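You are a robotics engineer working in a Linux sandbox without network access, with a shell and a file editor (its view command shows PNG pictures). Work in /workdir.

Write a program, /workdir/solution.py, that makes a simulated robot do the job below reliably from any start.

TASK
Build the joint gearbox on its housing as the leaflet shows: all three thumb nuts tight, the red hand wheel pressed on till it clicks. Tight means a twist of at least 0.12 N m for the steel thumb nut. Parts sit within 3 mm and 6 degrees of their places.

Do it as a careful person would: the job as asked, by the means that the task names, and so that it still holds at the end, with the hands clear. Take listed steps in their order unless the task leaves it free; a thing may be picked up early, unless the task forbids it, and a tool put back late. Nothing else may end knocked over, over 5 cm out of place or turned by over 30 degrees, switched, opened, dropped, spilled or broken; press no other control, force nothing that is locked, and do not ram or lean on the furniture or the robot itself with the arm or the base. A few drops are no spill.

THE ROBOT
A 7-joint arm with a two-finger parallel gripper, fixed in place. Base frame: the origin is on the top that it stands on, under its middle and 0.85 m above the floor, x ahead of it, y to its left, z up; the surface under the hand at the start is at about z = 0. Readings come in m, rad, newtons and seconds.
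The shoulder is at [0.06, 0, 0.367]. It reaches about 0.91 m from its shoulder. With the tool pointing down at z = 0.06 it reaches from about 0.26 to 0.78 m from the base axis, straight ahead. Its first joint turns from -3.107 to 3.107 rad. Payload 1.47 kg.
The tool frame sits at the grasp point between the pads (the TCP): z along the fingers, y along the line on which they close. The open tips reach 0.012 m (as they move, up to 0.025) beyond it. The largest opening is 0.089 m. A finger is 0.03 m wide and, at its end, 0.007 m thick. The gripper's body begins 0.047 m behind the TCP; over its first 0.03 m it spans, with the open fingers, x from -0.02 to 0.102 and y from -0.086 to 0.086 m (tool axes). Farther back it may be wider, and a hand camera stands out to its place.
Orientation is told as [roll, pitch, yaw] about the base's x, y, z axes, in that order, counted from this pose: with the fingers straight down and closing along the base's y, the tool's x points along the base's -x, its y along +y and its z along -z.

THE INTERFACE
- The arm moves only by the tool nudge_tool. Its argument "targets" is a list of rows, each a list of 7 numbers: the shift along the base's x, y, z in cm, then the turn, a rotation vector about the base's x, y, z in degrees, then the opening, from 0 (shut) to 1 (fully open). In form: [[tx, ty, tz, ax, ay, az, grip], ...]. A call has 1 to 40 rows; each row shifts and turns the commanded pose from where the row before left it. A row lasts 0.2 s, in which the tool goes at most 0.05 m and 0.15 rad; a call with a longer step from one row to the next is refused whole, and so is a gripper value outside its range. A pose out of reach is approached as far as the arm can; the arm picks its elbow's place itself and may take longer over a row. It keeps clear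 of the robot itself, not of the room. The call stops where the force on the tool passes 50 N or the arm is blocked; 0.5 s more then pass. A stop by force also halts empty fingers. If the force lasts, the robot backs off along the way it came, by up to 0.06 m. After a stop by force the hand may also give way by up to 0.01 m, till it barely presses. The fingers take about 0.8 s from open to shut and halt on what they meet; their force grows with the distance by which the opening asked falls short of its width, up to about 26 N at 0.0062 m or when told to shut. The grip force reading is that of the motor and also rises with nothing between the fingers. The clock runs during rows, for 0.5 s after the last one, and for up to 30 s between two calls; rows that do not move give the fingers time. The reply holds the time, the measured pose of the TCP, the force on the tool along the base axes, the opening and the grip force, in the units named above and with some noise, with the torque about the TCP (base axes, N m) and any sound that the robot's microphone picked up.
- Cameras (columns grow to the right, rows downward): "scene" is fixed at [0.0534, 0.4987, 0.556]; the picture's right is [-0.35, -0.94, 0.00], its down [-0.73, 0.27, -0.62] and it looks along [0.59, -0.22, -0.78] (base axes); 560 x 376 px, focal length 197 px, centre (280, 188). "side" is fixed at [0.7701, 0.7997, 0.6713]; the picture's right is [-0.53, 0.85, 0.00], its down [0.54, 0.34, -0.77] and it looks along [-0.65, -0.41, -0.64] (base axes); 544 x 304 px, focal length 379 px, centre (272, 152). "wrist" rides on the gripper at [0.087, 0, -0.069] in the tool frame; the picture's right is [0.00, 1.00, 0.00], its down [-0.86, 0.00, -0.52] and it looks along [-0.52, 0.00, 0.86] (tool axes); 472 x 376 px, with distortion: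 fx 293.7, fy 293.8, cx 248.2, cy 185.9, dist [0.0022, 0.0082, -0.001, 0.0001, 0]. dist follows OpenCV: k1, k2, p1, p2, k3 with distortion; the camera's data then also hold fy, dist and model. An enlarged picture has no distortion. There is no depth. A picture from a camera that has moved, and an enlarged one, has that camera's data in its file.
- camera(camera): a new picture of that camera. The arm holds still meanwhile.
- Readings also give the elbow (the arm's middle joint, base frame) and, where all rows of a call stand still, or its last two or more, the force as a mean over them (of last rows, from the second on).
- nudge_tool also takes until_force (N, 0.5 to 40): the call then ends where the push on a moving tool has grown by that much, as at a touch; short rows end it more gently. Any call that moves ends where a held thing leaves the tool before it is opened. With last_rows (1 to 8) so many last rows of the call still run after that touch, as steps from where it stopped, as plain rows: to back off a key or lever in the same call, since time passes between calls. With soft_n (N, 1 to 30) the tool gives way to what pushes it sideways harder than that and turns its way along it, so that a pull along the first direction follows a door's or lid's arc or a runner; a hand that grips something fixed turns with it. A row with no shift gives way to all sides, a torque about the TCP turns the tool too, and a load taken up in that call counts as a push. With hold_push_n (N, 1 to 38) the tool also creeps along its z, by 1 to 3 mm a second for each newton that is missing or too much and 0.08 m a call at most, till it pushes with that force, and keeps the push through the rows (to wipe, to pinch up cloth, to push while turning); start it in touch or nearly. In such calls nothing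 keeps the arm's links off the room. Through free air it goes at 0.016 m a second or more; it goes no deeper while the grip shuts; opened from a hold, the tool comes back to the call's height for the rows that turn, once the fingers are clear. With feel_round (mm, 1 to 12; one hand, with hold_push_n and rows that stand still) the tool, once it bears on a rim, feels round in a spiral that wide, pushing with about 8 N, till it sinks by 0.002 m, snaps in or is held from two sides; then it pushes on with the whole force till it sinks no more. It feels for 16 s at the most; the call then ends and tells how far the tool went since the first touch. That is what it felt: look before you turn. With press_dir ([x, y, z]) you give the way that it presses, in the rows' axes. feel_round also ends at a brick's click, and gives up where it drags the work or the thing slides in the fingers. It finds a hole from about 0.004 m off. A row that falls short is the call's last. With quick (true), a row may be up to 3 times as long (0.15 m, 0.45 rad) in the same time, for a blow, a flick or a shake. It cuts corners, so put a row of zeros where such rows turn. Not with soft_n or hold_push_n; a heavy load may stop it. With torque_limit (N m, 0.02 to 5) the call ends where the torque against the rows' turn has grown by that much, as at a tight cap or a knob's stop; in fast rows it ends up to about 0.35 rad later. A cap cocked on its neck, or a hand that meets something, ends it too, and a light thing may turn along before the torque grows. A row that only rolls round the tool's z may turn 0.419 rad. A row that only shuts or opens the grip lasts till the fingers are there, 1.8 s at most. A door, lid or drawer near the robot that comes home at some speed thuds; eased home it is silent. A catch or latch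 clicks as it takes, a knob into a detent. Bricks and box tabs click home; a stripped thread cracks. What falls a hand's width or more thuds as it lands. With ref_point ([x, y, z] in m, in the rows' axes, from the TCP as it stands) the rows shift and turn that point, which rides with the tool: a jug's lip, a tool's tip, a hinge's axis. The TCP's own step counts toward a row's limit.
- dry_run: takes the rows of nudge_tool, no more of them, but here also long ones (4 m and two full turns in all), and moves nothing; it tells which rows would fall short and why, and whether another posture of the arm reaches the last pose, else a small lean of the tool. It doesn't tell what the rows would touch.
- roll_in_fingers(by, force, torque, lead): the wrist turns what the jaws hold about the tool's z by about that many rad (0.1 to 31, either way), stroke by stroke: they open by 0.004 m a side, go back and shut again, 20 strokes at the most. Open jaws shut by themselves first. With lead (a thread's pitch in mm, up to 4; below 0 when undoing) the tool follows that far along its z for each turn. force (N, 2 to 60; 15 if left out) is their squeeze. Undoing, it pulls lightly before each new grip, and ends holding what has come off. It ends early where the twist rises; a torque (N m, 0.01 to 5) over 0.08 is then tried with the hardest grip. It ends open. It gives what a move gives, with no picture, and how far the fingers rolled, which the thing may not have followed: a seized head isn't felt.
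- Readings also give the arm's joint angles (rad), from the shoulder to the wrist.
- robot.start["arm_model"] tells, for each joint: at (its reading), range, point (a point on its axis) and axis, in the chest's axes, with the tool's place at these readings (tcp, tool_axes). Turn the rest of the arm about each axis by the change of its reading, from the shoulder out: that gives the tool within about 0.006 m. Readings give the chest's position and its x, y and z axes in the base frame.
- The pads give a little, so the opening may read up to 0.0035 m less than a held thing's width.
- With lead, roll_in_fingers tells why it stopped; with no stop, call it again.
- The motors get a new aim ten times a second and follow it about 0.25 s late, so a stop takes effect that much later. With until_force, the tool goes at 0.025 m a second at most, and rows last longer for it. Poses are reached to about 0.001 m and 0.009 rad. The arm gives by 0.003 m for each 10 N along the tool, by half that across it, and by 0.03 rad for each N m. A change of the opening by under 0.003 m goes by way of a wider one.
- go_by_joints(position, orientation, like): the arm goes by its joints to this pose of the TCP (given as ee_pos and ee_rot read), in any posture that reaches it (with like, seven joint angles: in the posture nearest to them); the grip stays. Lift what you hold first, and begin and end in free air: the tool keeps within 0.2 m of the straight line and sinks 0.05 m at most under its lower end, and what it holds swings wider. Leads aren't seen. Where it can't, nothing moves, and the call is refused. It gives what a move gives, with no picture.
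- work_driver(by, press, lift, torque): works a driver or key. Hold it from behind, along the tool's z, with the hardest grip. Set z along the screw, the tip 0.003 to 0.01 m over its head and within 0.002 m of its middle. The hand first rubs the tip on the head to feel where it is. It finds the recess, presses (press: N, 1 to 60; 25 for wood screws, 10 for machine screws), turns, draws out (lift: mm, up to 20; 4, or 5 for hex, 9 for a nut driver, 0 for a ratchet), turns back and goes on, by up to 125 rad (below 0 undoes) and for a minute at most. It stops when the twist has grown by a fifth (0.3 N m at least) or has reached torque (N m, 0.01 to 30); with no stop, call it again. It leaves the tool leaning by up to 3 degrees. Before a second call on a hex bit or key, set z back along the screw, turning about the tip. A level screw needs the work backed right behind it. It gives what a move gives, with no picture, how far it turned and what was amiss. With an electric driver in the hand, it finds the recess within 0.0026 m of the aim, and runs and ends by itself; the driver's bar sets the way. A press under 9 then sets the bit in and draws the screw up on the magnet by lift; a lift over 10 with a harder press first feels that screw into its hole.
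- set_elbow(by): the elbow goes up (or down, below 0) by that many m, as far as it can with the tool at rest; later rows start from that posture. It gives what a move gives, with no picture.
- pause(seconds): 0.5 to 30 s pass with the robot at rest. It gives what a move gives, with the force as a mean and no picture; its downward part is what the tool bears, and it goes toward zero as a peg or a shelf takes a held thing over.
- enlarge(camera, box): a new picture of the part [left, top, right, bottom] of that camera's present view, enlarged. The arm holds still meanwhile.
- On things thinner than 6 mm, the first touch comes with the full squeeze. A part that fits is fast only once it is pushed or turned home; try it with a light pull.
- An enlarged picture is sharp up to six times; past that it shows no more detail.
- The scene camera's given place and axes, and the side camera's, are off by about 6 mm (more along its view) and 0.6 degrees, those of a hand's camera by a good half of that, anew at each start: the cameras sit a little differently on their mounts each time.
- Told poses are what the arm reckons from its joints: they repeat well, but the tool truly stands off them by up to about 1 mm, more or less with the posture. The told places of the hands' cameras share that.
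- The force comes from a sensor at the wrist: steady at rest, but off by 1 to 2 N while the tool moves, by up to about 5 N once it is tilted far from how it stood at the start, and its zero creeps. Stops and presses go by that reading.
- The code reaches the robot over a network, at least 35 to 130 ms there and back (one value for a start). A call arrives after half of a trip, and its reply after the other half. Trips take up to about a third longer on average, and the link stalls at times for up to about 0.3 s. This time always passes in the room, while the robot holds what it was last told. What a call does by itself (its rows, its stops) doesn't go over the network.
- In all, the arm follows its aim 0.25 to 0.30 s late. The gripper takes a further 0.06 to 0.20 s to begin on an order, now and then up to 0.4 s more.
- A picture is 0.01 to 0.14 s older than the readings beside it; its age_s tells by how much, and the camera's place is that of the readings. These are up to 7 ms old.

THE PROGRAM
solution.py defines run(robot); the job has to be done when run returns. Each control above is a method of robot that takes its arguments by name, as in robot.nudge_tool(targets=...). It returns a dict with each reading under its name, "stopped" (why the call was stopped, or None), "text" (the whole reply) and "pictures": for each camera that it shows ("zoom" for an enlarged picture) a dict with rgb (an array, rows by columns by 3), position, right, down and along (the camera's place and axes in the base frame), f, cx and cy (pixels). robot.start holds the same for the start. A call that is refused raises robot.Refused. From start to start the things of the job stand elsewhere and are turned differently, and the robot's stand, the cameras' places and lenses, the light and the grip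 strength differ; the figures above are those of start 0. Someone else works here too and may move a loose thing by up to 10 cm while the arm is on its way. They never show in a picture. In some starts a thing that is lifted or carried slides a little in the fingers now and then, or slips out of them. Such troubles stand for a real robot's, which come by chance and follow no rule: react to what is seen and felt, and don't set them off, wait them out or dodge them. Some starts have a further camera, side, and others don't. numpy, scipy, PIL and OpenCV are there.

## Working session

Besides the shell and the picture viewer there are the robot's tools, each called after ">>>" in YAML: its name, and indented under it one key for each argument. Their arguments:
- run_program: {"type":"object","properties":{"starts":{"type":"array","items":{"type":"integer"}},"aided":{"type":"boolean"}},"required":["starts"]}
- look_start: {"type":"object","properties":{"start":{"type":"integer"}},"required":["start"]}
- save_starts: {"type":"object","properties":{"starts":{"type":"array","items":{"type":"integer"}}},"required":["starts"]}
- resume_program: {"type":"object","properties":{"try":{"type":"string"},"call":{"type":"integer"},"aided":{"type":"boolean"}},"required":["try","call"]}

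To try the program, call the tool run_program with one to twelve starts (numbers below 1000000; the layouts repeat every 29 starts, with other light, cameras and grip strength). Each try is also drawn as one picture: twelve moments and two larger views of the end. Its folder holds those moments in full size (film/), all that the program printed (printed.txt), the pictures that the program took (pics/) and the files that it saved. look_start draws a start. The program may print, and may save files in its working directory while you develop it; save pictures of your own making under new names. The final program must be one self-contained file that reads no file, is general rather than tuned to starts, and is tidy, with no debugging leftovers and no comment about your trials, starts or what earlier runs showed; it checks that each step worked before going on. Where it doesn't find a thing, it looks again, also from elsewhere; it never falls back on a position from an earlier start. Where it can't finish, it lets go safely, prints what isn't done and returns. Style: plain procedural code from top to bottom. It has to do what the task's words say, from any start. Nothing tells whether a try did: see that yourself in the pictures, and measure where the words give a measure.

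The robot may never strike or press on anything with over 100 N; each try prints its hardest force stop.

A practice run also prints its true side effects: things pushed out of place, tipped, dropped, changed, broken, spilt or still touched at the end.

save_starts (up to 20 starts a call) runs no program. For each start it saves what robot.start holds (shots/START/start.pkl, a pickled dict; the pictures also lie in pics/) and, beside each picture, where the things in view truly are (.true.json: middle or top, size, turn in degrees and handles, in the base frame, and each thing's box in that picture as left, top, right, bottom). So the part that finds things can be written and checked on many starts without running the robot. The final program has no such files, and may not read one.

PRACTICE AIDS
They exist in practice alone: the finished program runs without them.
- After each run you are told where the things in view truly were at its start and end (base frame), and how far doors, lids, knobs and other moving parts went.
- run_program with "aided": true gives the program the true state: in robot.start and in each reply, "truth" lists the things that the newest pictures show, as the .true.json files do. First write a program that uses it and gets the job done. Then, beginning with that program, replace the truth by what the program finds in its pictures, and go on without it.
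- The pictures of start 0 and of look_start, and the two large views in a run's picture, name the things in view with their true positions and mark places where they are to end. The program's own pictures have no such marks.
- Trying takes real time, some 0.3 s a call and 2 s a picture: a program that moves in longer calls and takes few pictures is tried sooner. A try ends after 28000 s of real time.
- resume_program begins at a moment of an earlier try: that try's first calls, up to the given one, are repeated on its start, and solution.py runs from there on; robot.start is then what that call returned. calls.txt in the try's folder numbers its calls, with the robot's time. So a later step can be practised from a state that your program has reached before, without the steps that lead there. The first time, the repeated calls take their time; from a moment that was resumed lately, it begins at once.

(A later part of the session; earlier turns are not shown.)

```bash
cd /workdir && ls dev runs && wc -l dev/*.py solution.py
```

```text
dev:
a_core.py
a_head.py
a_sizes.py
b_core.py
base0.py
c_pics.py
cache
cal007.pkl
d_fit.py
e_room.py
env.py
env0.py
f_move.py
fake.py
g_look.py
h_map.py
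i_find.py
j_plan.py
k_survey.py
l_hand.py
t_calib.py
t_fake.py
t_find.py
t_plan.py
x_collect.py
x_survey.py
z_dev.py

runs:
003_start0
004_start0
005_start0
006_start0
006_start2
006_start4
007_start0
007_start15
007_start2
007_start3
007_start6
008_start0
008_start1
008_start10
008_start12
008_start16
008_start21
008_start22
008_start23
008_start3
008_start4
008_start7
008_start8
   138 dev/a_core.py
    19 dev/a_head.py
    65 dev/a_sizes.py
   122 dev/b_core.py
    37 dev/base0.py
    79 dev/c_pics.py
   119 dev/d_fit.py
   100 dev/e_room.py
    43 dev/env.py
     1 dev/env0.py
    70 dev/f_move.py
    24 dev/fake.py
   104 dev/g_look.py
    79 dev/h_map.py
   238 dev/i_find.py
   135 dev/j_plan.py
   115 dev/k_survey.py
   224 dev/l_hand.py
    52 dev/t_calib.py
    24 dev/t_fake.py
    17 dev/t_find.py
    14 dev/t_plan.py
    47 dev/x_collect.py
    33 dev/x_survey.py
    29 dev/z_dev.py
  1498 solution.py
  3426 total
```

```bash
cd /workdir && cat dev/a_head.py dev/a_sizes.py dev/b_core.py
```

```text
"""Builds the joint gearbox on its housing, in the order of the leaflet.

Lengths are in metres, angles in radians. A pose is a 4 x 4 matrix; a part's own frame has its origin in the middle
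of its underside and z along its axis.
"""
from functools import lru_cache
import pickle, time  # DEV

import cv2
import numpy as np
from scipy import ndimage
from scipy.spatial import cKDTree
from scipy.spatial.transform import Rotation

MM = 0.001
DEG = np.pi / 180
X, Y, Z = np.eye(3)
TOOL_DOWN = np.diag([-1.0, 1.0, -1.0])
FULL_OPENING = 88.9 * MM

# A shape is made of rounds (x, y, radius, bottom, top); mouths (x, y, radius, height) are the rims on their faces.
# Grips (distance from the axis, width, bottom, top) are the places where the fingers may close on it.
PINS = [(52 * np.cos(k * 40 * DEG), 52 * np.sin(k * 40 * DEG)) for k in range(9)]
STUDS = PINS[::3]
LEGS = [(29.5, 0), (0, 29.5), (-29.5, 0), (0, -29.5)]
SHAPES_MM = {
    "housing": {"rounds": [(0, 0, 65.5, -10, 0), (0, 0, 2.9, 0, 29)] + [(x, y, 2.8, 26, 40) for x, y in STUDS]
                + [(x, y, 3.5, 0, 26) for x, y in PINS],
                "mouths": [(0, 0, 2.2, 30)] + [(x, y, 2, 41) if (x, y) in STUDS else (x, y, 2.5, 27) for x, y in PINS]},
    "pegs": {"rounds": [(x, y, 3, 0, 23) for x in (-90, -45, 0) for y in (185, 230, 275)] + [(70, 125, 3, 0, 27)]},
    "shaft": {"rounds": [(3, 0, 10, 0, 12), (0, 0, 6, 12, 53)], "mouths": [(0, 0, 3.2, 0)],
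              "grips": [(0, 12, 13, 53)]},
    "bearing": {"rounds": [(0, 0, 16, 0, 12)], "mouths": [(0, 0, r, z) for r in (14.4, 11.95, 10.2) for z in (0, 12)],
                "grips": [(0, 32, 0, 12)]},
    "disc": {"rounds": [(0, 0, 44.65, 0, 10), (0, 0, 20.5, 10, 20)],
             "mouths": [(0, 0, 16.2, 20)] + [(x, y, 7, 10) for x, y in LEGS], "grips": [(0, 41, 10, 20)]},
    "roller": {"rounds": [(0, 0, 7, 0, 20)], "mouths": [(0, 0, 3.8, 0), (0, 0, 3.8, 20)], "grips": [(0, 14, 0, 20)]},
    "ring": {"rounds": [(0, 0, 64, 0, 8)], "mouths": [(0, 0, 39.75, 8)] + [(x, y, 4, 8) for x, y in PINS],
             "grips": [(50.3, 27.4, 0, 8), (-50.3, 27.4, 0, 8)],
             "solid": [(51.9 * np.cos(k * 10 * DEG), 51.9 * np.sin(k * 10 * DEG), 12.3, 0, 8) for k in range(36)]},
    "nut": {"rounds": [(0, 0, 7, 0, 4), (0, 0, 10.8, 4, 14)], "mouths": [(0, 0, 3.3, 0), (0, 0, 3.3, 14)],
            "grips": [(0, 21.6, 4, 14)]},
    "flange": {"rounds": [(0, 0, 36, 18, 26), (0, 0, 14, 26, 38)] + [(x, y, 3.5, 0, 18) for x, y in LEGS],
               "mouths": [(0, 0, 6.3, 38)], "grips": [(0, 28, 26, 38), (0, 72, 18, 26)]},
    "wheel": {"rounds": [(0, 0, 16.5, 0, 18)], "mouths": [(0, 0, 6.2, 0)], "grips": [(0, 33, 0, 18)]},
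}
SHAPES = {kind: {key: np.array(sizes) * MM for key, sizes in shape.items()} for kind, shape in SHAPES_MM.items()}
COUNTS = {"disc": 1, "flange": 1, "ring": 1, "wheel": 1, "shaft": 1, "roller": 9, "nut": 3, "bearing": 1}
REPEATS = {"shaft": 360 * DEG, "disc": 90 * DEG, "ring": 40 * DEG, "flange": 90 * DEG}  # the others are round
TWO_FACED = ("bearing", "roller")
GREY = ("bearing", "ring")
FLAT = ("disc", "flange", "ring")
LEVEL = [0.01, 0.01, 0.01, 1e-5, 1e-5, 0.5]  # the slack of a fit that keeps a part's axis as it is
DISC_RADIUS = SHAPES["disc"]["rounds"][0, 2]
DISC_LOBES = np.array([-2.96, -0.26, 0]) * MM
BOARD_HALF = np.array([0.125, 0.31])
BOARD_TOP = 18 * MM
WOOD_TINT = np.array([0.17, 0.30])  # logarithms of red over green and of green over blue
PLATE_HALF = 75 * MM
FLOOR_RADIUS = 64 * MM
FLOOR_TOP = 38 * MM
# The board, the housing's plate with the strips round it, and the two sticks under the ring, in the board's frame.
BOARD_BOXES = np.array([[(-125, -310, -100), (125, 310, 18)], [(-84, -84, 0), (84, 84, 29)],
                        [(11, -302, 0), (20, -169, 26)], [(91, -302, 0), (100, -169, 26)]]) * MM

# The robot's own stand, in the base frame.
STAND_BOXES = np.array([[(-0.137, -0.131, 0.068), (0.139, 0.216, 0.102)]])
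STAND_ROUNDS = np.array([(0, 0, 0.107, 0, 0.1), (0.06, 0, 0.066, 0.1, 0.3), (0.06, 0, 0.085, 0.27, 0.43),
                         (-0.1, 0.168, 0.05, 0.1, 1.0)])

# The map of the other things round the board.
MAP_CELL = 4 * MM
MAP_CORNER = np.array([-0.48, -0.66, 0])
MAP_CELLS = (240, 330, 120)
UNSEEN_HEIGHT = 0.31
EYE_HEIGHT = 0.46

PLAY = 7 * MM    # the fingers open this much wider than the part
HOVER = 35 * MM  # the way on which the hand goes straight in and out
LEANS = np.array([0] + [sign * lean for lean in (10, 20, 30, 45, 60, 70, 90, 120, 150, 170) for sign in (1, -1)]) * DEG

# Heights of a part's underside over the housing's floor: where it sits, and where it meets what it goes onto.
SEAT_HEIGHTS = {"shaft": 0, "bearing": 0, "disc": 0, "roller": 0, "ring": 20, "nut": 28, "flange": 2, "wheel": 41}
ENTRY_HEIGHTS = {"shaft": 30, "bearing": 53, "disc": 53, "roller": 41, "ring": 53, "nut": 41, "flange": 35, "wheel": 53}

arm = {}    # the robot, its model and its latest readings
world = {}  # what has been seen: board, housing, loose parts, built parts, other things


# ---------------------------------------------------------------- geometry

def unit(v):
    return v / np.maximum(np.linalg.norm(v, axis=-1, keepdims=True), 1e-12)


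def turn(rotvec):
    return Rotation.from_rotvec(rotvec).as_matrix()


def rotvec_of(matrix):
    return Rotation.from_matrix(matrix).as_rotvec()


def pose(position=(0, 0, 0), axes=np.eye(3)):
    result = np.eye(4)
    result[:3, :3], result[:3, 3] = axes, position
    return result


def spun(angle):
    return pose(axes=turn(Z * angle))


def shifted(frame, shift):
    return pose(frame[:3, 3] + shift, frame[:3, :3])


def inverse(frame):
    return pose(-frame[:3, :3].T @ frame[:3, 3], frame[:3, :3].T)


def apply(frame, points):
    return np.asarray(points) @ frame[:3, :3].T + frame[:3, 3]


def angle_between(a, b):
    return np.arccos(np.clip(unit(a) @ unit(b), -1, 1))


def turn_onto(a, b):
    """The smallest rotation that takes direction a to direction b."""
    axis = np.cross(a, b)
    if np.linalg.norm(axis) < 1e-9:
        axis = np.cross(a, X if abs(unit(a)[0]) < 0.9 else Y)
    return turn(unit(axis) * angle_between(a, b))


def heading(frame):
    return np.arctan2(frame[1, 0], frame[0, 0])


def radial(angles):
    return np.stack([np.cos(angles), np.sin(angles), np.zeros_like(angles)], -1)


def around(count):
    return np.arange(count) * 2 * np.pi / count


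def grid(*axes):
    return np.stack(np.meshgrid(*axes, indexing="ij"), -1)


# ---------------------------------------------------------------- kinematics

def forward(joints):
    """Tool poses, joint points and joint axes for an array of postures."""
    model = arm["model"]
    joints = np.atleast_2d(joints)
    axes_now = np.tile(np.eye(3), (len(joints), 1, 1))
    origin = np.tile(arm["chest"], (len(joints), 1))
    points, axes = [], []
    for k in range(7):
        point, axis = np.array(model["point"][k]), unit(np.array(model["axis"][k]))
        points.append(axes_now @ point + origin)
        axes.append(axes_now @ axis)
        cross = np.cross(np.eye(3), axis)
        change = (joints[:, k] - model["at"][k])[:, None, None]
        axes_now = axes_now @ (np.eye(3) + np.sin(change) * cross + (1 - np.cos(change)) * (cross @ cross))
        origin = points[-1] - axes_now @ point
    tool = np.tile(np.eye(4), (len(joints), 1, 1))
    tool[:, :3, :3] = axes_now @ np.array(model["tool_axes"]).T
    tool[:, :3, 3] = axes_now @ np.array(model["tcp"]) + origin
    return tool, np.stack(points, 1), np.stack(axes, 1)


def solve_joints(tools, seeds, rounds=25):
    """Postures near the seeds that reach the tool poses with the elbow kept upright, and which of them do."""
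    joints = np.array(seeds, float)
    low, high = np.array(arm["model"]["range"]).T + [[0.12], [-0.12]]
    low[3], low[6], high[6] = 0.65, -np.inf, np.inf
    free = [0, 1, 3, 4, 5, 6]
    for _ in range(rounds):
        now, points, axes = forward(joints)
        error = np.hstack([tools[:, :3, 3] - now[:, :3, 3],
                           0.3 * rotvec_of(tools[:, :3, :3] @ now[:, :3, :3].transpose(0, 2, 1))])
        rates = np.concatenate([np.cross(axes, now[:, None, :3, 3] - points), 0.3 * axes], 2)[:, free]
        step = np.linalg.solve(rates @ rates.transpose(0, 2, 1) + 1e-4 * np.eye(6), rates @ error[..., None])[..., 0]
        joints[:, free] += step / np.maximum(1, np.abs(step).max(1, keepdims=True) / 0.4)
        joints = np.clip(joints, low, high)
    return joints, np.linalg.norm(error, axis=1) < 0.5 * MM


def postures(tools):
    """The usual posture for each tool pose, and whether it exists."""
    tools = np.asarray(tools)
    wrist = tools[:, :3, 3] - 0.25 * tools[:, :3, 2] - arm["chest"]
    seeds = np.tile([0, 0.4, 0, 1.9, 0, 0.85, 0.0], (len(tools), 1))
    seeds[:, 0] = np.arctan2(wrist[:, 1], wrist[:, 0])
    rest = forward(seeds)[0][:, :3, :3].transpose(0, 2, 1) @ tools[:, :3, :3]
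    seeds[:, 6] = np.arctan2(rest[:, 1, 0] - rest[:, 0, 1], rest[:, 0, 0] + rest[:, 1, 1])
    joints, reached = solve_joints(tools, seeds)
    joints[:, 6] = (joints[:, 6] + np.pi) % (2 * np.pi) - np.pi
    return joints, reached & (np.abs(joints[:, 6]) < arm["model"]["range"][6][1] - 0.15)
```

```bash
cd /workdir && cat dev/c_pics.py dev/d_fit.py dev/e_room.py dev/f_move.py
```

```text
# ---------------------------------------------------------------- pictures

def as_view(picture, correction=np.eye(4)):
    """A picture as a pinhole view: its pixels, the camera's pose and its lens."""
    rgb = picture["rgb"]
    centre = np.array([picture["cx"], picture["cy"]]) - 0.5
    if picture.get("dist") is not None:
        lens = np.array([[picture["f"], 0, centre[0]], [0, picture["fy"], centre[1]], [0, 0, 1]])
        pinhole = np.array([[picture["f"], 0, centre[0]], [0, picture["f"], centre[1]], [0, 0, 1]])
        maps = cv2.initUndistortRectifyMap(lens, np.array(picture["dist"], float), None, pinhole,
                                           rgb.shape[1::-1], cv2.CV_32FC1)
        rgb = cv2.remap(rgb, *maps, cv2.INTER_CUBIC, borderMode=cv2.BORDER_REPLICATE)
    axes = turn(rotvec_of(np.column_stack([picture["right"], picture["down"], picture["along"]])))
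    return {"rgb": rgb, "camera": pose(picture["position"], axes) @ correction, "f": picture["f"], "centre": centre}


def project(view, points):
    """Pixel places (column, row) and depths of points."""
    local = (np.asarray(points) - view["camera"][:3, 3]) @ view["camera"][:3, :3]
    depth = np.maximum(local[..., 2], 1e-4)
    return view["centre"] + view["f"] * local[..., :2] / depth[..., None], depth


def rays(view, pixels):
    """Directions through pixels, scaled to a depth of one."""
    flat = (np.asarray(pixels) - view["centre"]) / view["f"]
    return np.concatenate([flat, np.ones_like(flat[..., :1])], -1) @ view["camera"][:3, :3].T


def on_level(view, pixels, height):
    eye, ray = view["camera"][:3, 3], rays(view, pixels)
    return eye + ray * ((height - eye[2]) / np.minimum(ray[..., 2:], -1e-6))


def in_picture(view, pixels, border=0):
    return ((pixels >= border) & (pixels <= np.array(view["rgb"].shape[1::-1]) - 1 - border)).all(-1)


def sample(image, pixels):
    """The image's values at a two-dimensional array of pixel places."""
    pixels = np.clip(pixels, -1e4, 1e4).astype(np.float32)
    return cv2.remap(image, pixels[..., 0], pixels[..., 1], cv2.INTER_LINEAR, borderMode=cv2.BORDER_REPLICATE)


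def log_colours(rgb):
    return np.log(rgb.astype(np.float32) + 8)


def spot_board(view):
    """The rough pose of the board, by its wood and the housing in its middle, and how well that matches."""
    step = 5 * MM
    places = grid(np.arange(-0.9, 1.3, step), np.arange(-1.2, 1.2, step), [0.025])[:, :, 0]
    pixels = project(view, places)[0]
    seen = in_picture(view, pixels)
    colours = sample(log_colours(view["rgb"]), pixels)
    warmth = colours[..., 0] - colours[..., 2]
    warmth = np.clip(warmth - np.median(warmth[seen]), -0.3, 0.35) * seen
    light = (colours[..., 0] - np.median(colours[seen][:, 0])) * seen

    def likeness(image, template, floor):
        template = (template - template.mean()) / template.std() / template.size
        spread = cv2.blur(image * image, template.shape) - cv2.blur(image, template.shape) ** 2
        return cv2.filter2D(image, -1, template.astype(np.float32)) / np.sqrt(np.abs(spread) + floor ** 2)

    best = (-1, None)
    offsets = np.arange(-72, 73) * step
    for angle in np.arange(0, 180, 3) * DEG:
        local = np.abs(grid(offsets, offsets, [0])[:, :, 0] @ turn(Z * angle))
        board = (local[..., :2] < BOARD_HALF).all(-1) * 1.0
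        plate = (local[..., :2] < PLATE_HALF).all(-1) * 1.0
        floor = (np.linalg.norm(local, axis=-1) < FLOOR_RADIUS) * 1.0
        score = (likeness(warmth, board - 2 * plate + floor, 0.03)
                 + likeness(light, (floor - plate)[53:-53, 53:-53], 0.1)) / 2
        spot = np.unravel_index(score.argmax(), score.shape)
        if score[spot] > best[0]:
            best = (score[spot], pose(places[spot] * [1, 1, 0], turn(Z * angle)))
    return best


# ---------------------------------------------------------------- fitting outlines to pictures

def line(start, end, count):
    """Points along a straight edge, each with the edge's direction."""
    points = np.linspace(start, end, count)
    return np.hstack([points, np.tile(unit(points[-1] - points[0]), (count, 1))])


def behind_rounds(rounds, points, eye):
    """Which points are hidden from the eye by upright cylinders (x, y, radius, bottom, top)."""
    x, y, radius, bottom, top = (np.asarray(rounds) + [0, 0, -0.1 * MM, 0.1 * MM, -0.1 * MM]).T[:, :, None]
    ray = eye - points + 1e-9
    dx, dy = points[:, 0] - x, points[:, 1] - y
    flat = ray[:, 0] ** 2 + ray[:, 1] ** 2
    middle = -(dx * ray[:, 0] + dy * ray[:, 1]) / flat
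    half = np.sqrt(np.maximum(middle ** 2 - (dx ** 2 + dy ** 2 - radius ** 2) / flat, 0))
    ends = np.sort([(bottom - points[:, 2]) / ray[:, 2], (top - points[:, 2]) / ray[:, 2]], axis=0)
    return (np.minimum(middle + half, ends[1]) > np.maximum(np.maximum(middle - half, ends[0]), 0)).any(0)


def behind_boxes(boxes, frame, points, eye):
    """Which points are hidden from the eye by boxes (lowest corner, highest corner) given in a frame."""
    points, eye = apply(inverse(frame), points), apply(inverse(frame), eye)
    ends = (np.asarray(boxes)[:, :, None] - points) / (eye - points + 1e-9)
    return (np.minimum(ends.max(1).min(-1), 0.8) > np.maximum(ends.min(1).max(-1), 0.002)).any(0)


def rim(x, y, radius, height, count):
    """Points round a rim, each with the rim's direction. The disc's rim is lobed."""
    angles = around(count)
    if radius == DISC_RADIUS:
        radius = (radius + np.cos(8 * np.outer(angles, [1, 2, 3])) @ DISC_LOBES)[:, None]
    points = radius * radial(angles) + [x, y, height]
    return np.hstack([points, unit(np.roll(points, -1, 0) - np.roll(points, 1, 0))])


def outline(shape, eye):
    """The edges of a shape that show from the eye, all in the shape's frame."""
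    edges = []
    for x, y, radius, bottom, top in shape["rounds"]:
        count = int(np.clip(radius * 5000, 16, 128))
        for height, facing in ((bottom, eye[2] < bottom), (top, eye[2] > top)):
            edge = rim(x, y, radius, height, count)
            edges.append(edge[facing | ((np.cross(edge[:, 3:], Z) * (eye - edge[:, :3])).sum(1) > 0)])
        away = np.hypot(eye[0] - x, eye[1] - y)
        if away > 1.2 * radius and radius != DISC_RADIUS:
            sides = np.arctan2(eye[1] - y, eye[0] - x) + np.arccos(radius / away) * np.array([1, -1])
            count = 2 + int((top - bottom) * 800 * away / np.linalg.norm(eye))
            for side in radius * radial(sides) + [x, y, 0]:
                edges.append(line(side + Z * (bottom + MM), side + Z * (top - MM), count))
    for x, y, radius, height in shape["mouths"]:
        edges.append(rim(x, y, radius, height, int(np.clip(radius * 5000, 20, 96))))
    edges = np.vstack(edges)
    return edges[~behind_rounds(shape["rounds"], edges[:, :3], eye)]


def edge_pixels(view, frame, edges):
    """Where a frame's edges fall in a view: their points, pixels, normals in the picture and depths."""
    points = apply(frame, edges[:, :3])
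    pixels, depth = project(view, points)
    along = unit(project(view, apply(frame, edges[:, :3] + 1e-5 * edges[:, 3:]))[0] - pixels)
    keep = in_picture(view, pixels, 3)
    return points[keep], pixels[keep], (along[:, ::-1] * [1, -1])[keep], depth[keep]


def nearest_edges(view, pixels, normals, reach):
    """How many pixels along each normal the likeliest edge lies, and how sure that edge is (0 to 1)."""
    if "tones" not in view:
        view["tones"] = np.sqrt(cv2.GaussianBlur(view["rgb"].astype(np.float32), (0, 0), 0.7) + 4)
    steps = np.arange(-np.ceil(reach) - 1, np.ceil(reach) + 1.1, 0.5)
    places = pixels[:, None] + steps[:, None] * normals[:, None]
    sideways = normals[:, None, ::-1] * [1, -1]
    profile = sum(sample(view["tones"], places + k * sideways) for k in (-1.5, 0, 1.5)) / 3
    slope = np.linalg.norm(np.gradient(profile, 0.5, axis=1), axis=2)
    before, here, after = slope[:, :-2], slope[:, 1:-1], slope[:, 2:]
    merit = np.sqrt(here) * np.exp(-0.7 * (steps[1:-1] / reach) ** 2) * ((here >= before) & (here > after))
    best = np.arange(len(pixels)), merit.argmax(1)
    fine = (before - after)[best] / np.minimum((before + after - 2 * here)[best], -1e-6) / 4
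    sure = np.clip((here[best] - 0.12) / 0.4, 0, 1) * (merit[best] > 0)
    return steps[1:-1][best[1]] + np.clip(fine, -0.5, 0.5), sure


def fit(edges_of, frame, views, reaches, slack, slack_axes=np.eye(3), pivot=(0, 0, 0)):
    """Moves a frame till its edges lie on those in the views. Returns it and the share of its edges that are met.

    The search narrows through the reaches. Slack is how far the frame may be expected to shift along, and to turn
    about, each of the slack axes."""
    first = frame
    weights = np.kron(np.eye(2), slack_axes.T) / np.array(slack)[:, None]
    met = []
    for reach in reaches:
        middle = apply(frame, pivot)
        rates, misses, trust, limits, met = [], [], [], [], []
        for view in views:
            points, pixels, normals, depth = edge_pixels(view, frame, edges_of(frame, view))
            if len(points) < 5:
                continue
            pixel = depth.mean() / view["f"]
            offset, sure = nearest_edges(view, pixels, normals, max(reach / pixel, 2))
            lean = ((pixels - view["centre"]) * normals).sum(1) / view["f"]
            across = np.column_stack([normals, -lean]) @ view["camera"][:3, :3].T
            rates.append(np.hstack([across, np.cross(points - middle, across)]))
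            misses.append(offset * depth / view["f"])
            trust.append(sure)
            limits.append(np.full(len(points), max(reach / 3, 0.7 * pixel)))
            met.append(np.sqrt(sure) * np.exp(-(misses[-1] / max(0.6 * MM, 1.5 * pixel)) ** 2))
        if not rates:
            return frame, 0.0
        rates, misses, trust, limits = (np.concatenate(v) for v in (rates, misses, trust, limits))
        strayed = np.r_[middle - apply(first, pivot), rotvec_of(frame[:3, :3] @ first[:3, :3].T)]
        step = np.zeros(6)
        for widen in (3, 1.5, 1, 1):
            weight = trust / (1 + ((misses - rates @ step) / (widen * limits)) ** 2) ** 2 / (0.4 * MM) ** 2
            step = np.linalg.solve(rates.T * weight @ rates + weights.T @ weights,
                                   rates.T @ (weight * misses) - weights.T @ weights @ strayed)
        frame = pose(middle + step[:3], turn(step[3:])) @ shifted(frame, -middle)
    return frame, float(np.concatenate(met).mean())




# ---------------------------------------------------------------- room for the arm

def fingertip(width):
    """How far the fingertips reach beyond the TCP at an opening."""
    return np.sqrt(0.055 ** 2 - (0.035465 - (FULL_OPENING - width) / 2) ** 2) - 0.030039


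def hand_boxes(width):
    """Boxes round what the hand camera sees of the hand, in the tool frame."""
    tip, half = fingertip(width) / MM, width / 2 / MM
    boxes = [[(-17, half - 0.5, tip - 20), (17, half + 9, tip + 1)], [(-17, half - 0.5, -60), (17, half + 16, tip - 15)],
             [(-17, 0, -90), (17, half + 45, tip - 38)]]
    return np.sort(np.vstack([boxes, np.array(boxes) * [1, -1, 1]]), axis=1) * MM


def hand_balls(width):
    """The hand as balls (x, y, z, radius) in the tool frame, with a margin on all but the fingers."""
    tip, half = fingertip(width) / MM, width / 2 / MM
    side = [(x, half + share * (7 + 0.45 * up), tip - up, 0)
            for x in range(-16, 17, 4) for share in (0, 0.5, 1) for up in (0, 5, 11, 18, 26)]
    side += [(x, half + out, tip - up, 10) for x in (-7, 7) for out, up in ((11, 35), (11, 48), (24, 48), (28, 62))]
    side += [(0, (half + 28) * (1 - share) + 38 * share, (tip - 62) * (1 - share) - 100 * share, 19)
             for share in (0.15, 0.5, 0.85)]
    side += [(0, y, z, 25) for y in (9, 28) for z in (-67, -85)]
    side += [(x, 20, z, 30) for x in (-14, 14) for z in (-100, -125, -150)]
    side += [(x, 5, z, 18) for x in (60, 80, 96) for z in (-73, -90)]
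    middle = [(-38, 0, -96, 26), (60, 0, -115, 26)] + [(0, 0, z, 50) for z in (-185, -215, -245, -275)]
    return np.vstack([side, np.array(side) * [1, -1, 1, 1], middle]) * MM


def distance_outside(excess):
    return np.linalg.norm(np.maximum(excess, 0), axis=-1) + np.minimum(excess.max(-1), 0)


def gap_to_boxes(boxes, points):
    return np.min([distance_outside(np.maximum(low - points, points - high)) for low, high in np.asarray(boxes)], 0)


def gap_to_rounds(rounds, points):
    east, north, up = points.T
    return np.min([distance_outside(np.column_stack([np.hypot(east - x, north - y) - radius,
                                                     np.maximum(bottom - up, up - top)]))
                   for x, y, radius, bottom, top in rounds], 0)


def solid_of(kind):
    return SHAPES[kind].get("solid", SHAPES[kind]["rounds"])


def gap_to_part(part, points):
    return gap_to_rounds(solid_of(part["kind"]), apply(inverse(part["pose"]), points))


def gap_to_ground(points):
    return np.minimum(points[:, 2], gap_to_boxes(BOARD_BOXES, apply(inverse(world["board"]), points)))


def gaps(balls, without=None):
    """How far balls (x, y, z, radius) are from everything known. Gaps of over 3 cm are not told apart."""
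    points, radii = balls.reshape(-1, 4)[:, :3], balls.reshape(-1, 4)[:, 3]
    result = np.minimum(gap_to_boxes(STAND_BOXES, points), gap_to_rounds(STAND_ROUNDS, points))
    cells = (apply(inverse(world["map"]), points) - MAP_CORNER) / MAP_CELL
    result = np.minimum(result, ndimage.map_coordinates(world["free"], cells.T, order=1, mode="nearest"))
    low = np.flatnonzero(points[:, 2] - radii < 0.14)
    result[low] = np.minimum(result[low], gap_to_ground(points[low]))
    for thing in world["fixed"] + world["parts"]:
        if thing is not without and thing is not arm["held"]:
            local = apply(inverse(thing["pose"]), points[low])
            x, y, radius, bottom, top = SHAPES[thing["kind"]]["rounds"].T
            bounds = np.min([x - radius, y - radius, bottom], 1), np.max([x + radius, y + radius, top], 1)
            near = low[np.maximum(bounds[0] - local, local - bounds[1]).max(1) < radii[low] + 0.03]
            result[near] = np.minimum(result[near], gap_to_part(thing, points[near]))
    return np.minimum(result - radii, 0.03).reshape(balls.shape[:-1])


def rim_points(kind):
    return np.vstack([rim(x, y, radius, z, 16 if radius < 0.02 else 48)[:, :3]
                      for x, y, radius, *ends in SHAPES[kind]["rounds"] for z in ends])


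def carried(balls, tools):
    """Balls given in the tool frame, for each of the tool poses."""
    points = balls[:, :3] @ tools[:, :3, :3].transpose(0, 2, 1) + tools[:, None, :3, 3]
    return np.concatenate([points, np.broadcast_to(balls[:, 3:], (*points.shape[:2], 1))], -1)


def forearm_room(joints):
    points = forward(joints)[1]
    places = np.linspace(points[:, 3], points[:, 5], 8, axis=1)[:, 2:]
    return gaps(np.concatenate([places, np.full((*places.shape[:2], 1), 0.075)], -1)).min(1)


def room(joints):
    """The smallest gap left round the forearm, the hand and what it holds, for each posture."""
    balls = hand_balls(arm["width"])
    if arm["held"]:
        balls = np.vstack([balls, np.pad(apply(arm["hold"], rim_points(arm["held"]["kind"])), ((0, 0), (0, 1)))])
    return np.minimum(gaps(carried(balls, forward(joints)[0])).min(1), forearm_room(joints))


# ---------------------------------------------------------------- moving

def note(reply):
    """Keeps the readings of a reply."""
    arm["tool"] = pose(reply["ee_pos"], Rotation.from_euler("xyz", reply["ee_rot"]).as_matrix() @ TOOL_DOWN)
    arm["joints"] = np.array(reply["joint angles"])
    arm["width"] = reply["grip_width"]
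    arm["force"] = np.array(reply.get("mean force", reply["ft_force"]))
    arm["aim"] = arm["tool"]
    return reply


def glide(goal, speed=0.15, rest=0, **options):
    """Moves the tool along a straight line, then stands still for so many rows."""
    shift, twist = goal[:3, 3] - arm["aim"][:3, 3], rotvec_of(goal[:3, :3] @ arm["aim"][:3, :3].T)
    count = int(min(36, max(np.linalg.norm(shift) / (0.2 * speed), np.linalg.norm(twist) / 0.12) + 1))
    opening = float(np.clip(arm["opening"] / FULL_OPENING, 0, 1))
    rows = [np.r_[shift * 100 / count, twist / DEG / count, opening].tolist()] * count + [[0] * 6 + [opening]] * rest
    reply = note(arm["robot"].nudge_tool(targets=rows, **options))
    if options or reply["stopped"]: log("  glide", shift * 1e3, options, "err", (arm["tool"] - goal)[:3, 3] * 1e3, "F", arm["force"], "w %.1f" % (arm["width"] * 1e3), extra(reply))  # DEV
    if not reply["stopped"] and np.linalg.norm((arm["tool"] - goal)[:3, 3]) < 2 * MM:
        arm["aim"] = goal
    return reply


def set_fingers(opening):
    arm["opening"] = opening
    return glide(arm["aim"])


def swing(joints, tool=None, halvings=2):
    """Goes by the joints to a posture, in shorter legs where the robot refuses a long one."""
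    tool = forward(joints)[0][0] if tool is None else tool
    try:
        reply = note(arm["robot"].go_by_joints(
            position=tool[:3, 3].tolist(), like=joints.tolist(),
            orientation=Rotation.from_matrix(tool[:3, :3] @ TOOL_DOWN).as_euler("xyz").tolist()))
    except arm["robot"].Refused:
        log("  refused", sys.exc_info()[1], arm["joints"], joints)  # DEV
        return halvings > 0 and swing((arm["joints"] + joints) / 2, None, halvings - 1) and swing(joints, tool, halvings - 1)
    if reply["stopped"] or np.abs(arm["joints"] - joints).max() > 0.25: log("  swing", arm["joints"], joints, extra(reply))  # DEV
    return not reply["stopped"]


def travel(tool, joints):
    """Takes the tool to a pose on a free way. Tells whether it got there."""
    start = arm["joints"]
    middle = radial((start[0] + joints[0]) / 2)
    between = pose(arm["chest"] * [1, 1, 0] + 0.4 * middle,
                   turn(Z * ((start[0] + joints[0] - start[6] - joints[6]) / 2 + np.pi)) @ TOOL_DOWN)
    ways = [[]]
    for rise in (0.04, 0.10, 0.20):
        found, reached = postures([shifted(arm["tool"], Z * rise), shifted(between, Z * (0.16 + rise)),
                                   shifted(tool, Z * rise)])
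        ways += [list(found[use]) for use in ([0], [2], [1], [0, 2], [0, 1], [1, 2], [0, 1, 2]) if reached[use].all()]
    best = (-np.inf, None)
    for way in ways:
        stops = [start, *way, joints]
        path = np.vstack([np.linspace(a, b, 2 + int(np.abs(b - a).max() / 0.025)) for a, b in zip(stops, stops[1:])])
        left = room(path)
        places = forward(path)[0][:, :3, 3]
        wanted = np.minimum(0.015, np.min([left[end] + 0.2 * np.linalg.norm(places - places[end], axis=1)
                                           for end in (0, -1)], 0))
        best = max(best, ((left - wanted).min(), way), key=lambda entry: entry[0])
        if best[0] > -MM:
            break
    if best[0] < -MM: log("  tight way %.1f" % (best[0] * 1e3), len(best[1]))  # DEV
    return best[0] > -8 * MM and all(swing(stop) for stop in best[1]) and swing(joints, tool)
```

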